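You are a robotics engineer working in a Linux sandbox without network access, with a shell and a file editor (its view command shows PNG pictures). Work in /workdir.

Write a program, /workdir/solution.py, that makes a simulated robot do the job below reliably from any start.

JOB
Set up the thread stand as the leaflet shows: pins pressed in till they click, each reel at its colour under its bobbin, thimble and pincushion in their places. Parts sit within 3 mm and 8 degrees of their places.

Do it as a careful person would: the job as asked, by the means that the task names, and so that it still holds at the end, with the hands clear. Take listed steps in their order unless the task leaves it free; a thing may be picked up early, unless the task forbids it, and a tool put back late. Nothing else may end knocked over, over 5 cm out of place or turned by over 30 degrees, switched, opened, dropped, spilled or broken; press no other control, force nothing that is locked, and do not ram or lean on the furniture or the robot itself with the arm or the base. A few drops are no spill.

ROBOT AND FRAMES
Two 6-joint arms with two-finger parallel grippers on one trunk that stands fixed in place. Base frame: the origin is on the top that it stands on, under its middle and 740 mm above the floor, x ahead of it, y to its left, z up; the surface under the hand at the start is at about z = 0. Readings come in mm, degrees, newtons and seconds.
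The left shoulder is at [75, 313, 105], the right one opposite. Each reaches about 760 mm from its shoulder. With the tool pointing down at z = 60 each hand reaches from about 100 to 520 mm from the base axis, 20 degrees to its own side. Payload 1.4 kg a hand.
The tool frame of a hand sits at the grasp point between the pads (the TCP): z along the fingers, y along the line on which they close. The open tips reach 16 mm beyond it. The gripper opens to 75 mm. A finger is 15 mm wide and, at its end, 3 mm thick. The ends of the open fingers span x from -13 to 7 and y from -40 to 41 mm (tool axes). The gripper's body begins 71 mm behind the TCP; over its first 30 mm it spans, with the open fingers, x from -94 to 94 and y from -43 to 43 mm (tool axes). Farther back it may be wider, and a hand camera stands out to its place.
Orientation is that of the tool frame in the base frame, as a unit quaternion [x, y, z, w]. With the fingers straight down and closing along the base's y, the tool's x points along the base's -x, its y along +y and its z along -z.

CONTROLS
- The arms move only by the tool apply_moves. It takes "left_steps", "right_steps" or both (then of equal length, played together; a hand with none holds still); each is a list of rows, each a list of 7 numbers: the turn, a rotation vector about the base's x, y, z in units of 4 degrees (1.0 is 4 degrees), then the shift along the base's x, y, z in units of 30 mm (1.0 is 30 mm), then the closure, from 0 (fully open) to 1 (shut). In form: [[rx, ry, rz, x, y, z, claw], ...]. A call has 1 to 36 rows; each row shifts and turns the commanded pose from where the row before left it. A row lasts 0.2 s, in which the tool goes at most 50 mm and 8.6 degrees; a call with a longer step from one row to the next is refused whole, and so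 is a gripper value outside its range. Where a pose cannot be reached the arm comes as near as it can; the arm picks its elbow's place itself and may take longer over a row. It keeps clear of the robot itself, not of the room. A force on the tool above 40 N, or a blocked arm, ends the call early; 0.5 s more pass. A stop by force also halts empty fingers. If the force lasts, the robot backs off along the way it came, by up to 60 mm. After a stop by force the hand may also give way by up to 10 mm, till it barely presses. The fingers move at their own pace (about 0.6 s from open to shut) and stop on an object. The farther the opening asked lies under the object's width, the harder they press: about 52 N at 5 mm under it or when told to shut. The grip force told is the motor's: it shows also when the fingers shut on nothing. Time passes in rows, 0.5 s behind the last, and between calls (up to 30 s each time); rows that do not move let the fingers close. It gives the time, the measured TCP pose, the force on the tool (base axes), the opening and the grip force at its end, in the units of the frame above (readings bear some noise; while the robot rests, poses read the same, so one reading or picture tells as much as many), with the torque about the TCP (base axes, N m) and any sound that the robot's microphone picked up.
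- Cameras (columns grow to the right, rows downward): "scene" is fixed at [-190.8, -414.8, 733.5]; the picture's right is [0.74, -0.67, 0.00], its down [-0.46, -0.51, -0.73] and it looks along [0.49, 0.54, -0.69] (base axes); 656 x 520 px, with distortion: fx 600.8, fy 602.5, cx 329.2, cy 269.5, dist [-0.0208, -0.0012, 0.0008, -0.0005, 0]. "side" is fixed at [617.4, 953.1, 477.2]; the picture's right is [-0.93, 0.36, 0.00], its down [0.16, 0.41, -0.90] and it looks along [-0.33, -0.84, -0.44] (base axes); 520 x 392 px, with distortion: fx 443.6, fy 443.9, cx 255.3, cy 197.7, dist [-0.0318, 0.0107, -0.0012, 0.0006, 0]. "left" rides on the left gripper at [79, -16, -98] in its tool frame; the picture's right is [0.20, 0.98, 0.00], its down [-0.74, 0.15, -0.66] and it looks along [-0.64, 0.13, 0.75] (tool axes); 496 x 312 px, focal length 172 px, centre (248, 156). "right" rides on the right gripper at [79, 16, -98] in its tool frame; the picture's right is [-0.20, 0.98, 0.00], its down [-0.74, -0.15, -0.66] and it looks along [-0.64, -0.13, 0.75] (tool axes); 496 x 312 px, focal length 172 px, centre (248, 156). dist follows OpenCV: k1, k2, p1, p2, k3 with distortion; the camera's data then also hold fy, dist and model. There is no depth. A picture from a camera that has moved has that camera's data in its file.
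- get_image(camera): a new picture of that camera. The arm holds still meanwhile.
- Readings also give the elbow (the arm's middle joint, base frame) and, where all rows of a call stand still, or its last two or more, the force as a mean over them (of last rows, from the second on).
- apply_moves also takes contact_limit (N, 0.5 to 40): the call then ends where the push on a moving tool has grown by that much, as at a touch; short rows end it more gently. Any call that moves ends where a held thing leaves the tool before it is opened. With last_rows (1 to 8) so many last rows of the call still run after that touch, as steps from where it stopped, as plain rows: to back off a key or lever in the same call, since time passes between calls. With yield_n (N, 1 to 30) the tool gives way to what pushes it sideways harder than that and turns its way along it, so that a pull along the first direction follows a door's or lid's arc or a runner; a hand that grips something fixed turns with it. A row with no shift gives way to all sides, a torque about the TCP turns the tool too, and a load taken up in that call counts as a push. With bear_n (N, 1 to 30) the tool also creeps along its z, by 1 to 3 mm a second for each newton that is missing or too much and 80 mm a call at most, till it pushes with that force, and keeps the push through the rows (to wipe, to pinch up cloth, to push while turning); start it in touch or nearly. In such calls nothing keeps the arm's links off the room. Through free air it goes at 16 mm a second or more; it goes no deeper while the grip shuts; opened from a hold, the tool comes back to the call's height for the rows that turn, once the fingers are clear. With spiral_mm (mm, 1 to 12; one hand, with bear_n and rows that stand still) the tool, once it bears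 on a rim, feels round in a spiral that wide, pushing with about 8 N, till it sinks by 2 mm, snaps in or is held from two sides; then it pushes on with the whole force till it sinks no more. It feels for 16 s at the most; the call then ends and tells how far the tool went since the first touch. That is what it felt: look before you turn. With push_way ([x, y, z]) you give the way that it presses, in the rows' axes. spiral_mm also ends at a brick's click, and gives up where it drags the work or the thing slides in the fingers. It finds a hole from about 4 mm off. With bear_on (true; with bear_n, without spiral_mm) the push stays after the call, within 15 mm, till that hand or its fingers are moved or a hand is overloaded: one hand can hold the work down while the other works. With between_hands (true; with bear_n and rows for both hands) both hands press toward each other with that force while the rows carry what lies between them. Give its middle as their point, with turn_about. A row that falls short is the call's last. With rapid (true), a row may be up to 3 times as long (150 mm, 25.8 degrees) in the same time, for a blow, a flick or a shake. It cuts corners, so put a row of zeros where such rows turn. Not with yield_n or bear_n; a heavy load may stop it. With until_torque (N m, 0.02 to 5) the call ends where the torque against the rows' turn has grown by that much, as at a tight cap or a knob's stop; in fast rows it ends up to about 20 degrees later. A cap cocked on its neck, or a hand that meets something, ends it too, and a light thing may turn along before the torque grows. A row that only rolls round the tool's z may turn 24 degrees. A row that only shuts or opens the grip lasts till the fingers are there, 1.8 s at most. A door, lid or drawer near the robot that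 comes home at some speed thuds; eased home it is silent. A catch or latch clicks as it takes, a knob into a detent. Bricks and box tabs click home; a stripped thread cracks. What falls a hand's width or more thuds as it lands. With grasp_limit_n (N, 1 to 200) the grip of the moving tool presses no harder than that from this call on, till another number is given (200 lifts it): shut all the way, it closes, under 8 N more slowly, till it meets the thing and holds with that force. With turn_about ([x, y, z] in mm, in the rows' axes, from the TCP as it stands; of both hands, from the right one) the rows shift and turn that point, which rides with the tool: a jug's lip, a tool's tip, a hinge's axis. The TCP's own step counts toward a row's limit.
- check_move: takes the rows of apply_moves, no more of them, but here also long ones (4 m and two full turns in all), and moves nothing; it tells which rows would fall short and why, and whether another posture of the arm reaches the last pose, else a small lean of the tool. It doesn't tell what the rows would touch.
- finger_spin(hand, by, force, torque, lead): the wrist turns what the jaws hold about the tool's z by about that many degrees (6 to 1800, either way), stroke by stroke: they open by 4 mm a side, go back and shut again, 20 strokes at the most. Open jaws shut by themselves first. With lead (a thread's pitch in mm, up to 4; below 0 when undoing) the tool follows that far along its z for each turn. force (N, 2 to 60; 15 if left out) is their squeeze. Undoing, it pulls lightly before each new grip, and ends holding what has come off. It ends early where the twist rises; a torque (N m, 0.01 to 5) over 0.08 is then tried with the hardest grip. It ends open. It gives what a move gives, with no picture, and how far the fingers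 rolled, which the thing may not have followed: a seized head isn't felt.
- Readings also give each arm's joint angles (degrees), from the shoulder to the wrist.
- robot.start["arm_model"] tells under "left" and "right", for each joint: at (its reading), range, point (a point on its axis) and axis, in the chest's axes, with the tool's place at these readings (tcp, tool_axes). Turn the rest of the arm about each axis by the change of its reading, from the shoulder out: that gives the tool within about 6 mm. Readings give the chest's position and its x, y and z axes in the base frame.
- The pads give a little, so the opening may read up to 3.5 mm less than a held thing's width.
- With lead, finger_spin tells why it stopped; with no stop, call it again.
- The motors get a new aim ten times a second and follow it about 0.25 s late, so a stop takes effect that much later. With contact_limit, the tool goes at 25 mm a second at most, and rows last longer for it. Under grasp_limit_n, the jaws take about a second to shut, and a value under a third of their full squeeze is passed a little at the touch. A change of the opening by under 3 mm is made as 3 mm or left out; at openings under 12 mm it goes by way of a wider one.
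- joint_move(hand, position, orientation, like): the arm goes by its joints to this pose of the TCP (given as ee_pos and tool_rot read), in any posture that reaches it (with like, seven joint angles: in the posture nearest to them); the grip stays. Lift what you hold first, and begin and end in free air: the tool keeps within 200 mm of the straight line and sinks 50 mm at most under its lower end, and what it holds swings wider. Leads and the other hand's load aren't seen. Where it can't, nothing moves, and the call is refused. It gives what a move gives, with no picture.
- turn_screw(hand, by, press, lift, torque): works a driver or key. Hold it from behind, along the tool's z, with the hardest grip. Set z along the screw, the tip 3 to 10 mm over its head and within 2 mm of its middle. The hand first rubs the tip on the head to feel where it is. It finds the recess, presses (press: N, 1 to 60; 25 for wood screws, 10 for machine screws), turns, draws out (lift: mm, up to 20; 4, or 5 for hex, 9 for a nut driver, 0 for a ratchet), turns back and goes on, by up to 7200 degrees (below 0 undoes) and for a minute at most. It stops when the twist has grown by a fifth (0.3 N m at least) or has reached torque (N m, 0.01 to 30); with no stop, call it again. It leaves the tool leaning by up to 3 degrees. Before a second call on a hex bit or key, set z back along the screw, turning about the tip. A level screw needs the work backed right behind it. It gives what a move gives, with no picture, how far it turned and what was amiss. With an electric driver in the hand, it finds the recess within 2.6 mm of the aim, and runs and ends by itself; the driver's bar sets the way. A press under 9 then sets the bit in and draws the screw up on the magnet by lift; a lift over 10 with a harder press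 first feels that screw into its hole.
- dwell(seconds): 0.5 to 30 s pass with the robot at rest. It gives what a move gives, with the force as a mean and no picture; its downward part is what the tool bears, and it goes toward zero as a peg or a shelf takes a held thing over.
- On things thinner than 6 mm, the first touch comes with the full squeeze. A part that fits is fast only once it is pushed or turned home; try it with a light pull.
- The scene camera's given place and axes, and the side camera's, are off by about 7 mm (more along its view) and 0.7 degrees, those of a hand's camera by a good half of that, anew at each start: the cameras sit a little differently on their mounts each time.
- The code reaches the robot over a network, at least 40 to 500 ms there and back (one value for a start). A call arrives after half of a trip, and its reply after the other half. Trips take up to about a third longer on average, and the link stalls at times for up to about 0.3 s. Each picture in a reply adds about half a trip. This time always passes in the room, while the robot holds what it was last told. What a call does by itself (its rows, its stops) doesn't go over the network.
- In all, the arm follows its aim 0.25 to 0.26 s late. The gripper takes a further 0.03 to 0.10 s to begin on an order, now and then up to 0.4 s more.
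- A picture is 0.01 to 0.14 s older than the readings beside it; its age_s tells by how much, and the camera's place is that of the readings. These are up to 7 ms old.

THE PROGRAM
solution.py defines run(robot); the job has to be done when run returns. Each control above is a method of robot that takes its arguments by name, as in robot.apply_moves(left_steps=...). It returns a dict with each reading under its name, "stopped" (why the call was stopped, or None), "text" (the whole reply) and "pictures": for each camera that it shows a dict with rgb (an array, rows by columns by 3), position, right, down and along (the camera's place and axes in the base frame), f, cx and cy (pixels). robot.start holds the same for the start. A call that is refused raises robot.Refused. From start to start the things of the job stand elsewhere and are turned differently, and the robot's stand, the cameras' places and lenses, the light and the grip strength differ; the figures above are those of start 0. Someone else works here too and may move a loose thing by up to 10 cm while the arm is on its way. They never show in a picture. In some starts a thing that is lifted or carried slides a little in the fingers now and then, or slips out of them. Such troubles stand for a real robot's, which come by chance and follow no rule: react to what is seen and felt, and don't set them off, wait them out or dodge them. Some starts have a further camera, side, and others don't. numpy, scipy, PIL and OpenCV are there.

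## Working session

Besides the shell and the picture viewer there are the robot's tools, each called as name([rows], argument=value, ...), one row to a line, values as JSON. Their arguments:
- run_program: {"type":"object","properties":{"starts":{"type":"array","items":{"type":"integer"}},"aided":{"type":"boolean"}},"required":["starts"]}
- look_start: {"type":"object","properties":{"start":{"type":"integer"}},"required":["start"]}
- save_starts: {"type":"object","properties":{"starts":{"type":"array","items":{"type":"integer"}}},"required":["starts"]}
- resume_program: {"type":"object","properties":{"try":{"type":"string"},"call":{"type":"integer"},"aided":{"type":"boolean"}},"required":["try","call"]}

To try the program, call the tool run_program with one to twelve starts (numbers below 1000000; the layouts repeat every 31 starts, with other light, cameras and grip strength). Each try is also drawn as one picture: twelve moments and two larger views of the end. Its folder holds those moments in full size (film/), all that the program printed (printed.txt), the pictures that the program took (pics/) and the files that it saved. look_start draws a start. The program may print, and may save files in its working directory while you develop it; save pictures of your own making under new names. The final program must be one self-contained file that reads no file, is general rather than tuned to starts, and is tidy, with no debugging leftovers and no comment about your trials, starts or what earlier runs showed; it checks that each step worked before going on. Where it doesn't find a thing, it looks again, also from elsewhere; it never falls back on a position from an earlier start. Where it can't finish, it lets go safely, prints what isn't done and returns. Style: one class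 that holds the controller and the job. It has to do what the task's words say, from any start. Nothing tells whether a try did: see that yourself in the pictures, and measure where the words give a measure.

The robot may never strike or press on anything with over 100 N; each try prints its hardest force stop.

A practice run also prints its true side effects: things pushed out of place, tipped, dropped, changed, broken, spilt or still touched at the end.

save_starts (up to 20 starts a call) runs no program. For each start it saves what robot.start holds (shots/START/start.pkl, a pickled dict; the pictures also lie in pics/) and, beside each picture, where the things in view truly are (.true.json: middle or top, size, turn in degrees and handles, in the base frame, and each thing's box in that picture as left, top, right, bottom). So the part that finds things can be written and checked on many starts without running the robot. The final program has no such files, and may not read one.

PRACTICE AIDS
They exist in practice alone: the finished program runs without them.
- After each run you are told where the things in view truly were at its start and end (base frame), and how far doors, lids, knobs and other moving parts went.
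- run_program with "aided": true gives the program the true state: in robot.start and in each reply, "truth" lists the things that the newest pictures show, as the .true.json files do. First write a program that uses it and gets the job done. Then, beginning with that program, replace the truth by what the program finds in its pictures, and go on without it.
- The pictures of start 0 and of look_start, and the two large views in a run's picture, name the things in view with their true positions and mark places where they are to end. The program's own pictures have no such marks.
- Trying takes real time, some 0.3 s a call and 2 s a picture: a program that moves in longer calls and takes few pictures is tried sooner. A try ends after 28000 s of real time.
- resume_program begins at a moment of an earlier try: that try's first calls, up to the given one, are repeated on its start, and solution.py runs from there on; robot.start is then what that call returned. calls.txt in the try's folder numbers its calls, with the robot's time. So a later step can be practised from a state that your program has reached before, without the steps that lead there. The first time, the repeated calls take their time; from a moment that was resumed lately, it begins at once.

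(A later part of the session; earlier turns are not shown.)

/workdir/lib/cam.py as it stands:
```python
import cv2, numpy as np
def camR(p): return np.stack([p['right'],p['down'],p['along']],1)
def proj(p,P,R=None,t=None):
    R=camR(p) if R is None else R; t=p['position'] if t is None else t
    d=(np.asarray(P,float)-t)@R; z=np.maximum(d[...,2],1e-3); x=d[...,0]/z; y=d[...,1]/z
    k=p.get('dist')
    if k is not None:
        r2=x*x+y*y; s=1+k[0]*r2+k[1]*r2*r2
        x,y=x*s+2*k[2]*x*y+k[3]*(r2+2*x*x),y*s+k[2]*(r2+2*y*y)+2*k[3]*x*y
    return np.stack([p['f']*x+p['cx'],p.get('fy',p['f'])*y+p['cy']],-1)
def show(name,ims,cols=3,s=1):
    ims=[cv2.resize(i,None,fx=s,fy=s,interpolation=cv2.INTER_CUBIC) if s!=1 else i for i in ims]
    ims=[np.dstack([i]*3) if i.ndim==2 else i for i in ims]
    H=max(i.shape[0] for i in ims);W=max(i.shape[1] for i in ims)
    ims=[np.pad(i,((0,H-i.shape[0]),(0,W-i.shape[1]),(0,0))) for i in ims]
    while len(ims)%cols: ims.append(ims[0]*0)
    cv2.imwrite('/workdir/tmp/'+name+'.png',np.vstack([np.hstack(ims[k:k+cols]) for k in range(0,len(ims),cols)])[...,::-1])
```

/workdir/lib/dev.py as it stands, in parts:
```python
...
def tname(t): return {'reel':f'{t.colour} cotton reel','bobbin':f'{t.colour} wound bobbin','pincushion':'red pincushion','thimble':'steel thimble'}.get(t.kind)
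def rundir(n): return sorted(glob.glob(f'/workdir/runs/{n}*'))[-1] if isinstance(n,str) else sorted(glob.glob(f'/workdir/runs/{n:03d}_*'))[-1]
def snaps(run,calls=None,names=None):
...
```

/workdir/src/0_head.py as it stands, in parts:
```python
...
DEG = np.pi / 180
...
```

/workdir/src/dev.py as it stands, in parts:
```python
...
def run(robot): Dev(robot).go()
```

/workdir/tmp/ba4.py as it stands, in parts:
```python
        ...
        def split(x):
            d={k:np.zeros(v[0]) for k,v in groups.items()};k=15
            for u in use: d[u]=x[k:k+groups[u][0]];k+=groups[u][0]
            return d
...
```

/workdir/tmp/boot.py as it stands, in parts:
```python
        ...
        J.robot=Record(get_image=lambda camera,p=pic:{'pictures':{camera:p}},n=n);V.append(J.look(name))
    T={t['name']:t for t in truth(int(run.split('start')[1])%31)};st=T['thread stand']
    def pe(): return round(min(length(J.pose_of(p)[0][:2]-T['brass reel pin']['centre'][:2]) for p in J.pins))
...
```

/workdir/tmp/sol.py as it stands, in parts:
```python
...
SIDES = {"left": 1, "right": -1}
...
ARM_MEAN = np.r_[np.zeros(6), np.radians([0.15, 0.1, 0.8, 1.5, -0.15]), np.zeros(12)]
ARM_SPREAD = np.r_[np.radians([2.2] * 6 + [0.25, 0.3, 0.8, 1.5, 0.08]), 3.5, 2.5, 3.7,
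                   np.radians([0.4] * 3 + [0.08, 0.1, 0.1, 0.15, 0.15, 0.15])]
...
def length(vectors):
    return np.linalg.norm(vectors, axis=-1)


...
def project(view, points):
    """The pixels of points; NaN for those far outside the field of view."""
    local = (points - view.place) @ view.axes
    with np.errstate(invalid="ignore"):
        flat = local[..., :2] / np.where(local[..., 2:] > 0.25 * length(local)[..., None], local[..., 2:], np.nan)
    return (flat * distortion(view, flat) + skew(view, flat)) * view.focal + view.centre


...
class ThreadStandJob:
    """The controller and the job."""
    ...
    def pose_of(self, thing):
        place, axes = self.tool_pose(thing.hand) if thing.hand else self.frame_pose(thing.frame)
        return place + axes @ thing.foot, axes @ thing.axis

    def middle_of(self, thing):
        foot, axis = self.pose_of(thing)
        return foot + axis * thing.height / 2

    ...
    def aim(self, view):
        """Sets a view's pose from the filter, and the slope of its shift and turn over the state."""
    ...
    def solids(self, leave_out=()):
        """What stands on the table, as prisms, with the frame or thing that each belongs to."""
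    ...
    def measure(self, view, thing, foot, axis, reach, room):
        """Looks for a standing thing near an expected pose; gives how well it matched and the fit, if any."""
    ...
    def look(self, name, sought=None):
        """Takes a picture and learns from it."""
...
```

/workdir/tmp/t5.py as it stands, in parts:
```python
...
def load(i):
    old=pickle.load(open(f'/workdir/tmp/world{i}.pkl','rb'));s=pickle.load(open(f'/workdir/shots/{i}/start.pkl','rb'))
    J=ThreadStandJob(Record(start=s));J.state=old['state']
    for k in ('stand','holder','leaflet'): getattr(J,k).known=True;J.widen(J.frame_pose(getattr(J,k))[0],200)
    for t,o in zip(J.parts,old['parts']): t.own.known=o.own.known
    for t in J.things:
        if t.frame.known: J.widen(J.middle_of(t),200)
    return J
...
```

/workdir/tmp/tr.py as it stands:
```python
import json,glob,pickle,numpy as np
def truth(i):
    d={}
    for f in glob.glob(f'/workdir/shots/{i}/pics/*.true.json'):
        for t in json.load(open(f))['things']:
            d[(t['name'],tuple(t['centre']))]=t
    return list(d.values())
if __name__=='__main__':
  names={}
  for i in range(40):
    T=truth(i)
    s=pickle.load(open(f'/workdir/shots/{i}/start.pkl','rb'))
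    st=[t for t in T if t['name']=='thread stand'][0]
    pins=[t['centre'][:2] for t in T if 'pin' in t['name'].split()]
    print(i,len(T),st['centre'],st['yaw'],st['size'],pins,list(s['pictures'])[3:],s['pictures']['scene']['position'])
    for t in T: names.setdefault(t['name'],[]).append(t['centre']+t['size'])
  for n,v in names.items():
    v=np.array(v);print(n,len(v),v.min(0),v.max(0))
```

```bash
cd /workdir && python - <<'E'
import re
s=open('lib/dev.py').read()
s=s.replace("def rundir(n): return sorted(glob.glob(f'/workdir/runs/{n}*'))[-1] if isinstance(n,str) else sorted(glob.glob(f'/workdir/runs/{n:03d}_*'))[-1]","def rundir(n): return '/workdir/runs/'+(n if 'start' in n else n.replace('_','_start'))")
open('lib/dev.py','w').write(s)
s=open('tmp/boot.py').read()
s=s.replace("T={t['name']:t for t in truth(int(run.split('start')[1])%31)}","T={t['name']:t for s in S for t in (s[4] or [])}")
open('tmp/boot.py','w').write(s)
import sys;sys.path[:0]=['tmp']
from tr import truth
for i in (0,31,5,36): print([t['centre'] for t in truth(i) if t['name'] in('thread stand','red cotton reel')])
E
(python tmp/boot.py 015_start3 015_start31 015_start36 015_start4 > tmp/o1 2>&1 & sleep 1; python tmp/boot.py 015_start40 015_start44 015_start48 015_start51 > tmp/o2 2>&1; wait); cat tmp/o1 tmp/o2
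```

```text
[[313.0, 216.0, 24.0], [500.0, 475.0, 21.0]]
[[313.0, 216.0, 24.0], [500.0, 475.0, 21.0]]
[[364.0, 127.0, 24.0], [662.0, 195.0, 21.0]]
[[364.0, 127.0, 24.0], [662.0, 195.0, 21.0]]
015_start3 [12, 7] stand [ 2.27 -0.48  6.28] [3, 5, 1, 2, 2, 3] leaf [486.38 258.    -0.09] pin 7 -> [498.19 256.    -0.07] 6 4
     [] [75, 0]
015_start31 [12, 6] stand [ 1.44 -3.72 -0.02] [5, 6, 5, 2, 4, 3] leaf [543.9  158.     0.09] pin 13 -> [547.81 140.     0.07] 5 5
     [('red reel', 7, 0, 7), ('green reel', 7, 0, 6), ('purple reel', 10, 0, 6), ('pink reel', 7, 0, 6), ('red bobbin', 1, 0, 5), ('yellow bobbin', 6, 0, 6), ('the thimble', 2, 0, 599)] [75, 0]
015_start36 [10, 4] stand [-24.1  11.    6.3] [0, 0, 0, 0, 0, 0] leaf [464.57  20.    -0.86] pin 6 -> [486.38   2.    -0.93] 7 6
     [('red reel', 3, 1, 6), ('yellow reel', 6, 0, 6), ('green reel', 6, 0, 7), ('purple reel', 3, 0, 6), ('pink reel', 5, 0, 7), ('red bobbin', 1, 0, 16), ('yellow bobbin', 4, 0, 689), ('green bobbin', 3, 0, 7), ('blue bobbin', 4, 0, 7), ('purple bobbin', 1, 0, 38), ('pink bobbin', 1, 0, 37), ('the pincushion', 5, 0, 6), ('the thimble', 1, 0, 6)] [75, 0]
015_start4 [10, 6] stand [11.74 -6.19 -0.02] [5, 5, 4, 2, 3, 5] leaf [514.19  52.    -0.12] pin 24 -> [522.1   40.    -0.09] 9 12
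     [('red reel', 9, 0, 20), ('yellow reel', 7, 0, 19), ('green reel', 6, 0, 22), ('blue reel', 7, 0, 16), ('purple reel', 8, 0, 18), ('pink reel', 3, 0, 19), ('yellow bobbin', 7, 0, 9), ('blue bobbin', 5, 0, 8), ('purple bobbin', 5, 0, 9), ('pink bobbin', 5, 0, 7), ('the pincushion', 2, 0, 17), ('the thimble', 6, 0, 17)] [75, -14]
015_start40 [8, 11] stand [12.74  0.07 -0.01] [2, 3, 1, 3, 2, 2] leaf [478.48 -38.    -0.14] pin 17 -> [472.48 -38.    -0.14] 14 13
     [('red reel', 11, 0, 12), ('yellow reel', 11, 0, 12), ('green reel', 9, 0, 13), ('blue reel', 6, 0, 12), ('purple reel', 5, 0, 13), ('pink reel', 6, 0, 13), ('red bobbin', 2, 0, 10), ('yellow bobbin', 4, 0, 11), ('green bobbin', 3, 0, 10), ('blue bobbin', 4, 0, 11), ('purple bobbin', 2, 0, 11), ('pink bobbin', 5, 0, 11), ('the pincushion', 4, 0, 13), ('the thimble', 4, 0, 11)] [14, -75]
015_start44 [11, 6] stand [-6.87 10.   -0.02] [0, 0, 0, 0, 0, 0] leaf [524.1  158.     0.02] pin 12 -> [512.19 160.    -0.03] 5 4
     [('red reel', 8, 0, 13), ('yellow reel', 8, 0, 12), ('green reel', 6, 0, 13), ('blue reel', 3, 0, 12), ('purple reel', 10, 0, 10), ('pink reel', 7, 0, 13), ('red bobbin', 4, 0, 11), ('yellow bobbin', 3, 0, 9), ('green bobbin', 5, 0, 10), ('blue bobbin', 6, 0, 7), ('purple bobbin', 5, 0, 10), ('pink bobbin', 6, 0, 7), ('the pincushion', 2, 0, 12), ('the thimble', 6, 0, 12)] [75, 0]
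015_start48 [7, 12] stand [11.45  4.61  0.04] [4, 4, 1, 4, 3, 1] leaf [ 514.1 -300.    -0.1] pin 8 -> [ 539.9  -286.     -0.05] 27 23
     [('red reel', 8, 0, 14), ('yellow reel', 9, 0, 10), ('green reel', 5, 0, 16), ('blue reel', 6, 0, 7), ('purple reel', 7, 0, 17), ('red bobbin', 3, 0, 25), ('yellow bobbin', 7, 0, 26), ('green bobbin', 2, 0, 15), ('blue bobbin', 2, 0, 18), ('purple bobbin', 4, 0, 19), ('pink bobbin', 4, 0, 18), ('the thimble', 5, 0, 6)] [0, -75]
015_start51 [12, 2] stand [-5.35 -3.4   0.  ] [6, 5, 4, 3, 4, 3] leaf [488.38 272.     0.  ] pin 3 -> [482.38 262.    -0.02] 4 6
     [('red reel', 4, 0, 6), ('blue reel', 6, 0, 6), ('red bobbin', 1, 0, 10), ('yellow bobbin', 3, 0, 9), ('green bobbin', 2, 0, 10), ('blue bobbin', 2, 0, 8), ('purple bobbin', 4, 0, 8), ('pink bobbin', 4, 0, 8), ('the pincushion', 4, 0, 7), ('the thimble', 1, 1, 553)] [75, 0]
```

```bash
cd /workdir && cat > tmp/gauge.py <<'E'
import sys;sys.path[:0]=['/workdir/lib']
from dev import *
for run in sys.argv[1:]:
    T={};k=0;print(run)
    with open(rundir(run)+'/snaps.pkl','rb') as f:
        while True:
            try: n,name,pic,st,tr=pickle.load(f)
            except Exception: break
            for t in tr or []: T[t['name']]=t
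            k+=1
            if k in (12,18,24,30,40,60,90,130,170) and 'thread stand' in T:
                J=ThreadStandJob.__new__(ThreadStandJob);J.__dict__=st;s=T['thread stand'];sd=np.sqrt(np.diag(J.spread))
                print('  ',n,((J.state[J.stand.slot]-[*s['centre'][:2],s['yaw']*DEG]+[0,0,np.pi])%[1e9,1e9,2*np.pi]-[0,0,np.pi])[2:]/DEG,J.state[J.stand.slot][:2]-s['centre'][:2],sd[J.stand.slot][:2],*[(J.state[a.slot][:6]/DEG).round(1) for a in J.arms.values()],(sd[J.arms['left'].slot][:6]/DEG).round(1))
E
python tmp/gauge.py 014_2 014_9 014_1 015_48 015_4
```

```text
014_2
   20 [-0.52] [-0.17  0.88] [4.07 4.24] [0. 0. 0. 0. 0. 0.] [0. 0. 0. 0. 0. 0.] [2.2 2.2 2.2 2.2 2.2 2.2]
   32 [-0.68] [ 2.16 -0.65] [1.13 1.11] [-1.1  0.6 -0.6 -0.5  1.9  1.1] [0. 0. 0. 0. 0. 0.] [0.3 0.5 1.2 0.2 0.2 0.3]
   46 [-0.67] [ 2.29 -0.93] [1.08 0.99] [-1.   1.1 -0.9 -0.1  1.8  1. ] [0. 0. 0. 0. 0. 0.] [0.3 0.4 1.2 0.1 0.1 0.2]
   58 [-0.44] [ 3.57 -0.66] [0.51 0.62] [-0.8  1.2 -0.9 -0.1  1.8  1. ] [ 0.6  1.7 -1.2 -0.4  0.6  4.9] [0.2 0.4 1.2 0.1 0.1 0.2]
   88 [-0.56] [ 3.24 -1.42] [0.42 0.51] [-0.9  1.2 -1.  -0.1  1.8  1.1] [-0.1  1.  -0.5 -0.2  1.1  5.4] [0.1 0.4 1.2 0.1 0.1 0.2]
   174 [-0.5] [ 3.67 -2.48] [0.38 0.43] [-1.   1.6 -1.2 -0.1  1.8  1.2] [-0.1  0.9 -0.9 -0.2  1.   5.6] [0.1 0.4 1.2 0.1 0.1 0.2]
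   318 [-0.54] [ 3.72 -3.28] [0.36 0.36] [-1.2  1.8 -1.3 -0.   1.8  1.2] [-0.2  0.6 -2.1 -0.2  0.9  5.7] [0.1 0.4 1.2 0.1 0.1 0.2]
   439 [-0.55] [ 3.75 -1.63] [0.22 0.26] [-0.9  0.6 -0.8 -0.4  1.9  0.9] [-0.1  0.9 -2.9 -0.1  1.   5.7] [0.1 0.2 0.8 0.1 0.1 0.2]
   572 [-0.49] [ 3.66 -1.03] [0.19 0.22] [-0.6  0.4 -0.4 -0.3  1.7  0.7] [ 0.1  0.5 -2.8 -0.2  0.7  5.6] [0.1 0.1 0.7 0.1 0.1 0.2]
014_9
   21 [-0.16] [ 6.93 -0.99] [3.99 3.87] [0. 0. 0. 0. 0. 0.] [0. 0. 0. 0. 0. 0.] [2.2 2.2 2.2 2.2 2.2 2.2]
   33 [-0.36] [11.84 -1.47] [1.87 1.64] [-0.7  0.5 -0.6 -2.6  0.2  1.6] [0. 0. 0. 0. 0. 0.] [0.4 0.6 1.2 0.3 0.2 0.3]
   47 [-0.35] [11.52 -1.03] [1.75 1.27] [-0.6  0.6 -0.7 -2.4  0.1  1.4] [-0.1 -0.7 -1.5 -1.3 -0.1 -0. ] [0.3 0.5 1.2 0.2 0.2 0.3]
   59 [-0.27] [12.5  0.6] [0.53 0.71] [-0.2  0.3 -0.6 -2.4  0.2  1.3] [ 0.   0.2 -1.  -2.2 -0.4 -1.2] [0.2 0.5 1.2 0.2 0.2 0.3]
   82 [-0.29] [12.37  0.7 ] [0.45 0.59] [-0.2  0.2 -0.6 -2.4  0.2  1.3] [-0.1  0.2 -1.  -2.1 -0.2 -1.2] [0.2 0.5 1.2 0.2 0.2 0.3]
   164 [-0.34] [11.97  0.84] [0.39 0.48] [-0.2  0.1 -0.5 -2.4  0.2  1.2] [ 0.   0.2 -0.9 -2.1 -0.4 -1.2] [0.2 0.5 1.2 0.2 0.2 0.3]
   281 [-0.39] [11.92  0.6 ] [0.37 0.44] [-0.2  0.2 -0.6 -2.4  0.2  1.2] [-0.   0.1 -1.2 -2.2 -0.4 -1.1] [0.2 0.5 1.2 0.2 0.2 0.3]
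   415 [-0.53] [12.57  0.01] [0.29 0.33] [-0.2 -0.6 -0.9 -2.5  0.3  1. ] [-0.2 -0.1 -1.4 -2.2 -0.4 -1.1] [0.1 0.3 1.  0.1 0.1 0.2]
   556 [-0.53] [12.66 -0.28] [0.26 0.29] [-0.3 -0.8 -0.1 -2.6  0.4  1. ] [-0.3 -0.2 -1.4 -2.3 -0.4 -1.1] [0.1 0.2 0.9 0.1 0.1 0.2]
014_1
   20 [-0.86] [-0.99 -7.84] [5.38 5.29] [-3.3  2.7  1.  -2.8 -3.3  1.3] [0. 0. 0. 0. 0. 0.] [1.7 1.8 1.7 1.5 1.5 2.1]
   32 [-0.89] [-11.41  -6.55] [1.12 1.24] [-0.8  0.5 -0.3  1.7 -2.2  0. ] [0. 0. 0. 0. 0. 0.] [0.4 0.6 1.2 0.2 0.2 0.3]
   46 [-0.88] [-11.07  -6.18] [1.04 1.12] [-0.5  0.9 -0.4  1.9 -2.3 -0.1] [0. 0. 0. 0. 0. 0.] [0.3 0.5 1.1 0.1 0.1 0.2]
   58 [0.56] [-5.77 -0.92] [0.45 0.63] [ 1.   0.9 -0.3  1.9 -2.3 -0.2] [ 0.7  0.4 -0.8  0.8  0.7  4.2] [0.2 0.5 1.1 0.1 0.1 0.2]
   86 [0.6] [-5.44 -0.44] [0.39 0.53] [ 1.1  0.9 -0.4  1.9 -2.3 -0.2] [ 0.4  0.1 -0.3  0.8  1.1  4.6] [0.2 0.5 1.1 0.1 0.1 0.2]
   168 [0.64] [-5.13 -0.67] [0.36 0.44] [ 1.1  1.1 -0.5  1.9 -2.3 -0.2] [ 0.5 -0.1  0.9  0.7  1.   4.7] [0.1 0.5 1.1 0.1 0.1 0.2]
   328 [0.6] [-4.98 -0.64] [0.34 0.38] [ 1.2  1.1 -0.6  2.  -2.2 -0.2] [ 0.6 -0.3  0.4  0.7  0.9  4.8] [0.1 0.4 1.1 0.1 0.1 0.2]
   487 [0.63] [-5.03 -0.64] [0.22 0.28] [ 1.4  0.6 -1.8  1.9 -2.3 -0.5] [ 0.6 -0.2  0.3  0.8  0.7  4.8] [0.1 0.2 0.8 0.1 0.1 0.2]
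   627 [0.74] [-5.14 -0.22] [0.19 0.24] [ 1.5  0.  -2.4  1.9 -2.4 -0.6] [ 0.7 -0.4  0.2  0.8  0.7  4.8] [0.1 0.1 0.7 0.1 0.1 0.2]
015_48
   22 [1.] [ 1.33 -8.  ] [20. 20.] [ 2.8 -1.   0.5  1.6  0.6 -4.8] [0. 0. 0. 0. 0. 0.] [1.1 1.4 1.5 1.  0.6 1.2]
   34 [1.] [ 1.33 -8.  ] [20. 20.] [ 1.2 -0.2  0.2  2.1 -0.6 -3.3] [0. 0. 0. 0. 0. 0.] [0.4 0.7 1.2 0.3 0.2 0.3]
   46 [1.9] [8.75 4.2 ] [1.14 1.25] [ 2.2  0.4 -0.1  2.1 -0.6 -3.4] [ 2.7 -0.4 -0.6 -2.7 -1.7  0.3] [0.3 0.6 1.2 0.2 0.2 0.3]
   58 [2.08] [11.36  4.58] [0.54 0.69] [ 2.5  0.5 -0.1  2.1 -0.6 -3.4] [ 2.6  0.3 -1.1 -2.7 -1.9  0.5] [0.2 0.6 1.2 0.2 0.2 0.3]
015_4
   22 [0.45] [16.25 -7.22] [4.06 3.95] [-0.9  0.1 -0.8 -4.3  0.7  3. ] [0. 0. 0. 0. 0. 0.] [1.  1.1 1.3 0.5 0.5 1.1]
   34 [0.55] [15.57 -2.01] [0.96 1.12] [ 0.1 -0.2 -0.8 -3.4 -0.1  2.3] [0. 0. 0. 0. 0. 0.] [0.3 0.5 1.1 0.2 0.1 0.2]
   45 [0.37] [15.62 -2.15] [0.73 0.94] [ 0.  -0.2 -0.8 -3.4 -0.1  2.2] [-4.3  0.5 -0.7  1.2  1.5  1.6] [0.2 0.4 1.1 0.1 0.1 0.2]
```

```bash
cd /workdir && cat > tmp/gauge2.py <<'E'
import sys;sys.path[:0]=['/workdir/lib']
from dev import *
import sol
from scipy.optimize import least_squares
for run in sys.argv[1:]:
    d=rundir(run);files=sorted(glob.glob(d+'/pics/*.png'),key=lambda f:(int(os.path.basename(f).split('_')[0]),f));S=[]
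    with open(d+'/snaps.pkl','rb') as f:
        while True:
            try: S.append(pickle.load(f))
            except Exception: break
    S=[s for s in S if s[0]];files=[f for f in files if not os.path.basename(f).startswith('000_')];T={t['name']:t for s in S for t in (s[4] or [])};O={h:[] for h in list(SIDES)+['scene','side']}
    for (n,name,pic,st,tr),fn in zip(S,files):
        pic['rgb']=cv2.imread(fn)[...,::-1].copy();J=ThreadStandJob.__new__(ThreadStandJob);J.__dict__=st
        J.robot=Record(get_image=lambda camera,p=pic:{'pictures':{camera:p}},n=n);v=J.look(name)
        for t in v.seen:
            if tname(t) in T and length(J.middle_of(t)-T[tname(t)]['centre'])<45:
                m,f=J.measure(v,t,*J.pose_of(t),4,J.solids())
                if f: O[name].append((v,project(v,f.foot+f.axis*t.height/2),np.r_[T[tname(t)]['centre'][:2],t.height/2]))
    print(run)
    for h in SIDES:
        sl=J.arms[h].slot;x0=J.state.copy()
        for free in (0.01,30):
            def res(x):
                J.state[sl]=x0[sl];J.state[sl][:17]=x[:17];J.state[sl][17:]=0;r=[];last=None
                for v,px,P in O[h]:
                    if v is not last: J.aim(v);v.place=v.place+x[17:];last=v
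                    r+=list((project(v,P)-px)/.7)
                return np.r_[np.nan_to_num(r),(x[:11]-ARM_MEAN[:11])/ARM_SPREAD[:11],(x[11:14]-x0[sl][11:14])/1,x[14:17]/ARM_SPREAD[14:17],x[17:]/free]
            if len(O[h])>8:
                s=least_squares(res,np.r_[x0[sl][:17],0,0,0],loss='soft_l1',x_scale=np.r_[ARM_SPREAD[:17],[free]*3]);print('  ',h,len(O[h]),'cost %.0f'%s.cost,(s.x[:6]/DEG).round(1),s.x[17:].round(1))
        J.state=x0
    print('   cams',*[np.r_[J.state[s][:3],J.state[s][3:]/DEG].round(1) for s in J.cameras.values()])
E
(python tmp/gauge2.py 015_40 015_48 015_3 > tmp/o1 2>&1 & sleep 1; python tmp/gauge2.py 015_4 015_44 015_31 > tmp/o2 2>&1; wait); cat tmp/o1 tmp/o2
```

```text
015_40
   left 34 cost 107 [-0.7 -4.7  1.  -3.  -0.4  1.6] [-0.  0.  0.]
   left 34 cost 13 [ 0.1 -0.4 -0.1 -2.9 -0.4  1.4] [-10.4   1.7   2. ]
   right 44 cost 127 [ 0.5 -2.5  0.8 -1.9 -0.1 -1.1] [-0. -0. -0.]
   right 44 cost 17 [ 0.2  0.2 -1.  -1.5 -0.3 -1.2] [-8.9 -0.6 -3.1]
   cams [ 3.2 -3.8  9.3  0.3  0.4  0.2] [ 5.2 -0.5  4.1 -0.2 -0.4 -0.1]
015_48
   left 30 cost 80 [ 0.   2.  -0.5  1.9  0.2 -2.9] [ 0.  0. -0.]
   left 30 cost 8 [-0.2 -0.3  0.1  2.5 -0.6 -2.9] [13.3 -1.1 -2.5]
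   right 43 cost 295 [ 0.8 -6.   1.3 -2.  -1.7  0.6] [-0. -0. -0.]
   right 43 cost 21 [ 0.7  0.3 -0.3 -3.8 -1.7  0.6] [-13.8   3.4   4.3]
   cams [  6.2 -16.8  13.4   0.1  -0.8   1.9] [ 2.9 -5.  11.3 -0.7 -0.9  2.2]
015_3
   left 51 cost 59 [-0.3 -1.5  0.2 -0.9  0.5  1.3] [-0.  0.  0.]
   left 51 cost 18 [-0.6 -0.6 -0.4 -0.6  0.6  1.4] [-2.9  0.6 -0.5]
   right 39 cost 21 [-0.3  0.8 -0.4 -0.   2.   0.9] [ 0. -0.  0.]
   right 39 cost 14 [ 0.2  0.2 -0.2 -0.2  2.3  0.5] [ 2.6 -2.7  1.3]
   cams [ 6.8  6.3  3.8 -0.2 -0.8 -0.6] [ 2.  -2.9  4.6 -0.  -0.6 -0. ]
015_4
   left 42 cost 199 [ 0.5 -5.1  0.8 -3.9 -0.3  0.4] [-0.  0.  0.]
   left 42 cost 18 [-0.6 -0.3  1.1 -5.8  0.3  2.2] [-14.8   1.1   9.4]
   right 35 cost 52 [-0.3  2.2 -0.4  1.9  1.  -2.5] [ 0. -0. -0.]
   right 35 cost 17 [-0.3  0.9 -0.3  2.1  2.3 -2.6] [ 8.1 -3.1 -2.1]
   cams [-8.9 13.5  8.   0.5  0.5 -0.8] [27.5  8.   2.5  0.1 -0.6 -0.9]
015_44
   left 50 cost 273 [-1.8  5.9 -2.8  3.3  1.3  1.4] [ 0. -0.  0.]
   left 50 cost 21 [-0.2 -0.   1.4  1.2  0.4 -0.9] [14.6 -1.2  6.6]
   right 29 cost 27 [ 0.7  0.4 -1.2  0.9 -0.2  4.2] [0. 0. 0.]
   right 29 cost 9 [-0.1 -0.2  0.5  0.1  0.   4.5] [4.8 6.1 3.1]
   cams [-10.4  10.   14.7  -0.4   0.2   0.1] [-21.9   7.3   3.6  -0.1   0.2   0.1]
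015_31
   left 47 cost 21 [-0.7  0.1 -0.7  0.1  0.5  0.9] [-0.  0.  0.]
   left 47 cost 18 [-0.8 -0.3  0.5 -1.1  0.4  0.9] [0.1 0.9 5.1]
   right 34 cost 54 [-0.7  4.  -1.   2.4 -1.   2. ] [0. 0. 0.]
   right 34 cost 12 [ 0.2 -0.6  0.7  2.8  0.2  1. ] [15.4  4.1 -1.1]
   cams [ 3.1  0.6  5.  -1.1  0.1 -0.4] [14.   0.1  6.4 -0.  -0.2 -0.6]
```

```bash
cd /workdir && wc -l src/*.py && cat src/0_head.py
```

```text
  301 src/0_head.py
  198 src/1_filter.py
  252 src/2_room.py
  414 src/3_vision.py
  123 src/4_motion.py
  266 src/5_job.py
   96 src/6_work.py
   38 src/dev.py
 1688 total
"""Sets up the thread stand: pins, reels, bobbins, pincushion and thimble.

One Kalman filter holds the errors of the arms and cameras and the places of all things. Every
picture corrects it, and every move is planned from it. Lengths are in mm, angles in radians.
"""
import itertools
from types import SimpleNamespace as Record

import cv2
import numpy as np
from scipy.sparse.csgraph import dijkstra
from scipy.spatial.transform import Rotation

DEG = np.pi / 180
UP = np.array([0.0, 0.0, 1.0])

# The arms. Joint angles are counted so that the same chain serves both of them.
SIDES = {"left": 1, "right": -1}
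LINKS = np.array([[20, 0, 105], [0, 0, 264], [245, 0, 60], [0, 0, -74], [0, 0, 0], [-44, 0, -166.25]])
AXES = (2, 1, 1, 1, 0, 2)
MASSES = np.array([1.2, 1.0, 0.4, 0.4, 0.7])
LIMITS = np.radians([[-148, -88, -88, -178, -88, -118], [148, 118, 85, -2, 88, 118]])
PLAY = np.radians([0.32, 0.62, 0.46, 0.38, 0.38, 0.45])
JERK = np.radians([0.05, 0.1, 0.13, 0.18, 0.18, 0.18])
STIFFNESS = np.array([80, 80, 80, 10, 10, 10.0])
FOLDED = np.radians([0, -33, 20, -10, 0, 0])
DOWN = np.diag([-1.0, 1.0, -1.0])
FULL_GAP = 75.0

# An arm's share of the filter: joint offsets, sag, backlash, camera mount, and what these leave over.
OFFSET, SAG, LASH, MOUNT, WOBBLE = slice(0, 6), slice(6, 10), 10, slice(11, 17), slice(17, 23)
ARM_MEAN = np.r_[np.zeros(6), np.radians([0.15, 0.1, 0.8, 1.5, -0.15]), np.zeros(12)]
ARM_SPREAD = np.r_[np.radians([2.2] * 6 + [0.25, 0.3, 0.8, 1.5, 0.08]), 3.5, 2.5, 3.7,
                   np.radians([0.4] * 3 + [0.08, 0.1, 0.1, 0.15, 0.15, 0.15])]

# Colour classes after white balance: range of hue and least saturation.
TABLE_COLOUR = np.array([200.0, 192.0, 168.0])
HUES = {"red": (-10, 12, 0.35), "yellow": (40.5, 62, 0.42), "green": (90, 165, 0.25), "blue": (195, 232, 0.33),
        "purple": (245, 295, 0.22), "pink": (-55, -9, 0.2), "wood": (20, 41, 0.38), "brass": (34, 62, 0.45)}
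COLOURS = ("red", "yellow", "green", "blue", "purple", "pink")

# Round things: convex parts from bottom to top, each a colour class and its (radius, height) rings.
SHAPES = {
    "reel": [("own", [(13.9, 3.2), (13.9, 39.7)]), ("white", [(15, 39.7), (15, 42)]), (None, [(4.2, 42)])],
    "bobbin": [("own", [(10.3, 0), (10.3, 12)]), ("own", [(10.55, 12)]), (None, [(3.8, 12)])],
    "pincushion": [("wood", [(20.7, 0), (20.7, 19.4)]), ("red", [(19.4, 19.4), (20.5, 24.9), (14.6, 33), (4, 36)]),
                   (None, [(3.6, 37.6)])],
    "thimble": [("dull", [(9.4, 0), (8.2, 18)]), ("steel", [(8.2, 18), (6, 21), (0.5, 22)])],
    "pin": [("brass", [(5.5, 14.5), (5.5, 15.2)]), ("brass", [(2.5, 15.2), (2.5, 74.2), (1.4, 77.8)])],
    "dot": [("own", [(5.4, 0)])],
    "hole": [("shade", [(3.2, 0)])],
}
BARE = {"pin": [("brass", [(2.2, 0), (2.5, 1), (2.5, 14.5)])], "reel": [("white", [(15, 0), (15, 2.3)])]}
SIZES = {"reel": (15, 42), "bobbin": (10.5, 12), "pincushion": (21, 37), "thimble": (9.5, 22),
         "pin": (3, 79), "dot": (5.4, 0), "hole": (3.2, 0)}

# How a thing is taken: its width between the pads, how far over its foot the fingers end when it stands,
# and how far from its foot they take it when it lies.
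GRIPS = {"pin": (5, 46, 50), "reel": (29, 19, 27), "bobbin": (21, 2.5, 6), "pincushion": (41, 14, 14),
         "thimble": (18, 5, 10)}
GRIP_SLACK = np.array([0.8, 0.6, 0.8, DEG, 1.5 * DEG, DEG])
YAWS, TILTS = np.arange(0, 360, 7.5) * DEG, np.arange(-50, 66, 5) * DEG

# Where a hand looks around: bearing and distance from its shoulder, turn and tilt of the tool.
LOOKOUTS = [(-70, 200, 0, 10), (-50, 230, -85, 8), (-35, 230, 0, 10), (-25, 330, 0, 25), (-15, 240, 85, 8),
            (5, 230, 0, 10), (5, 230, -85, 8), (15, 320, 0, 25), (45, 230, 0, 10), (60, 230, 85, 8), (85, 230, 0, 10)]

# The directions in which a wall may stand.
BEARINGS = np.array([[np.cos(angle), np.sin(angle), 0] for angle in np.arange(-105, 106, 15) * DEG])

# Places in the frames of the stand and of the pins' holder.
HOLES = np.array([[x, y, z] for y, z in ((-33, 24), (41, 48)) for x in (-105, -40, 25)], float)
DOTS = HOLES + [0, -27, 0.5]
RECESS, PEG = np.array([97.0, 37.0, 38.0]), np.array([97.0, -37.0, 24.0])
SOCKETS = np.array([[x, y, 8] for y in (-25, 25) for x in (-50, 0, 50)], float)

# How a thing goes on: its foot's height over the surface when seated, how far over that it enters,
# and how far off the middle it still finds its way.
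FITS = {"pin": (-14, 14, 1.3), "reel": (1.5, 63.5, 2.2), "bobbin": (43.5, 21.5, 1.9), "pincushion": (0, 10, 1.4),
        "thimble": (0, 14, 2.2)}
LEAFLET_LEAN = 28 * DEG
MAST_LEAN = -0.33
DETOUR = 60.0


def require(condition, trouble):
    """Breaks off the step in hand unless a check holds."""
    if not condition:
        raise RuntimeError(trouble)


def turn(axis, angle):
    """Rotation matrices about one coordinate axis."""
    angle = np.asarray(angle, float)
    i, j = (axis + 1) % 3, (axis + 2) % 3
    matrix = np.zeros(angle.shape + (3, 3))
    matrix[..., axis, axis] = 1
    matrix[..., i, i] = matrix[..., j, j] = np.cos(angle)
    matrix[..., j, i], matrix[..., i, j] = np.sin(angle), -np.sin(angle)
    return matrix


def spin(vector):
    return Rotation.from_rotvec(vector).as_matrix()


def spin_of(matrix):
    return Rotation.from_matrix(matrix).as_rotvec()


def length(vectors):
    return np.linalg.norm(vectors, axis=-1)


def unit(vectors):
    return vectors / np.maximum(length(vectors), 1e-9)[..., None]


def uprighting(axis):
    """The shortest turns that set axes upright."""
    lean = np.cross(axis, UP)
    return spin(unit(lean) * np.arctan2(length(lean), axis[..., 2])[..., None])


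def across(axis):
    """Two unit vectors at right angles to an axis and to each other."""
    first = unit(np.cross(axis, np.eye(3)[np.argmin(np.abs(axis))]))
    return np.stack([first, np.cross(axis, first)])


def grid(*ranges):
    return np.stack(np.meshgrid(*ranges, indexing="ij"), -1).reshape(-1, len(ranges)).astype(float)


def span(low, high, step):
    return np.linspace(low, high, int(np.ceil(abs(high - low) / step)) + 1)


def attitude(yaw, tilt):
    """Tool axes with the camera looking toward yaw and the fingers leaning that way by tilt."""
    return turn(2, yaw) @ turn(1, -np.asarray(tilt)) @ DOWN


def shoulder(hand):
    return np.array([60.0, 300.0 * SIDES[hand], 0.0])


def other_than(hand):
    return next(name for name in SIDES if name != hand)


def chain(hand, joints):
    """The places of the joints and of the TCP, the joints' axes, and the tool's axes."""
    places, axes, frame = [shoulder(hand) + np.zeros(joints.shape[:-1] + (3,))], [], np.eye(3)
    for j, axis in enumerate(AXES):
        frame = frame @ turn(axis, joints[..., j])
        axes.append(frame[..., axis])
        places.append(places[-1] + frame @ LINKS[j])
    return np.stack(places, -2), np.stack(axes, -2), frame @ DOWN


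def forward(hand, joints):
    places, _, tool = chain(hand, joints)
    return places[..., 6, :], tool


def steps_between(hand, postures):
    """The turns and shifts of the tool from each posture to the next."""
    places, tools = forward(hand, np.array(postures))
    return spin_of(tools[1:] @ np.swapaxes(tools[:-1], 1, 2)), np.diff(places, axis=0)


def inverse(hand, place, tool):
    """The joint angles for poses of the TCP; NaN where the arm is too short."""
    frame = tool @ DOWN
    wrist = place - frame @ LINKS[5] - shoulder(hand)
    swing = np.arctan2(wrist[..., 1], wrist[..., 0])
    rest = turn(2, -swing) @ frame
    pitch = np.arctan2(rest[..., 0, 2], rest[..., 2, 2])
    out = length(wrist[..., :2]) - LINKS[3, 2] * np.sin(pitch) - LINKS[0, 0]
    up = wrist[..., 2] - LINKS[3, 2] * np.cos(pitch) - LINKS[0, 2]
    reach, upper, fore = np.hypot(out, up), length(LINKS[1]), length(LINKS[2])
    with np.errstate(invalid="ignore"):
        lift = np.arctan2(out, up) - np.arccos((reach ** 2 + upper ** 2 - fore ** 2) / (2 * reach * upper))
        elbow = np.arccos((reach ** 2 - upper ** 2 - fore ** 2) / (2 * upper * fore))
    elbow = elbow - np.arctan2(LINKS[2, 0], LINKS[2, 2])
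    return np.stack([swing, lift, elbow, pitch - lift - elbow, np.arcsin(np.clip(-rest[..., 1, 2], -1, 1)),
                     np.arctan2(rest[..., 1, 0], rest[..., 1, 1])], -1)


def gravity(hand, joints):
    """The torques, in N m, of the arm's own weight on its second to fifth joint."""
    places, axes, tool = chain(hand, joints)
    centres = np.stack([places[..., 1:3, :].mean(-2), places[..., 2:4, :].mean(-2), places[..., 3, :],
                        places[..., 4, :], places[..., 5, :] + tool @ [10, 0, 70]], -2)
    levers = np.stack([MASSES[j:] @ (centres[..., j:, :] - places[..., j + 1, None, :]) for j in range(4)], -2)
    return (np.cross(levers, -0.00981 * UP) * axes[..., 1:5, :]).sum(-1)


def camera_mount(hand):
    """The nominal place and axes of a hand's camera in its tool frame."""
    side = SIDES[hand]
    along, right = unit(np.array([-0.6428, 0.1328 * side, 0.7545])), np.array([0.2029 * side, 0.9792, 0])
    down = unit(np.cross(along, right))
    return np.array([78.5, -16.2 * side, -97.7]), np.stack([np.cross(down, along), down, along], 1)


def finger(gap, side):
    """Points on the faces of one finger, in the tool frame."""
    points = []
    for z in span(16, -62, 6):
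        rear = np.interp(-z, [-16, 28, 45], [-13, -58, -95])
        inner, outer = 0.06 * max(-z, 0), np.interp(-z, [-16, 10, 50], [3, 7.5, 24.5])
        points += [grid(span(rear, 7, 7), [inner, outer], [z]), grid([rear, 7], span(inner, outer, 6)[1:-1], [z])]
    return (np.concatenate(points) + [0, gap / 2, 0]) * [1, side, 1]


def prism(x, y, top, radius=0.0, half=(0.0, 0.0), yaw=0.0, bottom=0.0, slope=0.0):
    """An upright solid on a rounded rectangle. Its top may slope along its own x."""
    return [x, y, yaw, half[0], half[1], radius, bottom, top, slope]


def body_solids():
    """The robot's mast and the arms' bases."""
    solids = [prism(0, 0, top, radius) for top, radius in ((45, 52), (62, 45), (100, 34))]
    solids += [prism(MAST_LEAN * (z - 60), 0, z + 20, 23, bottom=z - 20) for z in range(120, 900, 40)]
    for x, y, _ in map(shoulder, SIDES):
        solids += [prism(x, y, 5, half=(38, 100)), prism(x, y, 140, 41)]
    return np.array(solids)


def prism_distance(points, solid, flat=False):
    """The signed distance of points from prisms, or with flat from their footprints."""
    x, y, yaw, half_x, half_y, radius, bottom, top, slope = np.transpose(solid)
    dx, dy = points[..., 0] - x, points[..., 1] - y
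    along, aside = dx * np.cos(yaw) + dy * np.sin(yaw), dy * np.cos(yaw) - dx * np.sin(yaw)
    a, b = np.abs(along) - half_x, np.abs(aside) - half_y
    level = np.hypot(np.maximum(a, 0), np.maximum(b, 0)) + np.minimum(np.maximum(a, b), 0) - radius
    if flat:
        return level
    over = np.maximum((points[..., 2] - top - slope * along) / np.hypot(1, slope), bottom - points[..., 2])
    return np.where((level > 0) & (over > 0) & (slope == 0), np.hypot(level, over), np.maximum(level, over))


def prism_corners(solid):
    x, y, yaw, half_x, half_y, radius, bottom, top, slope = solid
    angles = (np.arange(16) + 0.5) * np.pi / 8
    rim = np.c_[np.cos(angles), np.sin(angles)]
    rim = rim * radius + np.sign(rim) * [half_x, half_y]
    rim = np.linspace(rim, np.roll(rim, 1, 0), 5)[1:].reshape(-1, 2)
    corners = np.r_[np.c_[rim, np.full(len(rim), bottom)], np.c_[rim, top + slope * rim[:, 0]]]
    return corners @ turn(2, yaw).T + [x, y, 0]


def project(view, points):
    """The pixels of points; NaN for those far outside the field of view."""
    local = (points - view.place) @ view.axes
    with np.errstate(invalid="ignore"):
        flat = local[..., :2] / np.where(local[..., 2:] > 0.25 * length(local)[..., None], local[..., 2:], np.nan)
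    return (flat * distortion(view, flat) + skew(view, flat)) * view.focal + view.centre


def distortion(view, flat):
    square = np.minimum((flat ** 2).sum(-1, keepdims=True), 1.0)
    return 1 + view.lens[0] * square + view.lens[1] * square ** 2


def skew(view, flat):
    pull = view.lens[[3, 2]]
    return 2 * flat * (flat @ pull)[..., None] + pull * (flat ** 2).sum(-1, keepdims=True)


def ray(view, pixels):
    """The directions in which pixels look, scaled to unit depth."""
    seen = flat = (np.asarray(pixels, float) - view.centre) / view.focal
    for _ in range(3):
        flat = (seen - skew(view, flat)) / distortion(view, flat)
    return np.concatenate([flat, np.ones(flat.shape[:-1] + (1,))], -1) @ view.axes.T


def at_height(view, pixels, height):
    """Where the rays of pixels meet a level plane."""
    way = ray(view, pixels)
    return view.place + way * ((height - view.place[2]) / np.minimum(way[..., 2], -1e-3))[..., None]


def sample(image, pixels):
    """Bilinear samples of an image on a two-dimensional array of pixels; zero outside."""
    return cv2.remap(image, np.nan_to_num(pixels, nan=-9).astype(np.float32), None, cv2.INTER_LINEAR)


def paint(mask, pixels, value=1, margin=0):
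    """Fills the convex hull of pixels."""
    pixels = pixels[np.isfinite(pixels[:, 0])]
    if len(pixels) > 2:
        hull = np.round(cv2.convexHull(pixels.astype(np.float32)) * 16).astype(np.int32)
        cv2.fillConvexPoly(mask, hull, value, shift=4)
        if margin:
            cv2.polylines(mask, [hull], True, value, 2 * margin, shift=4)
    return mask
```

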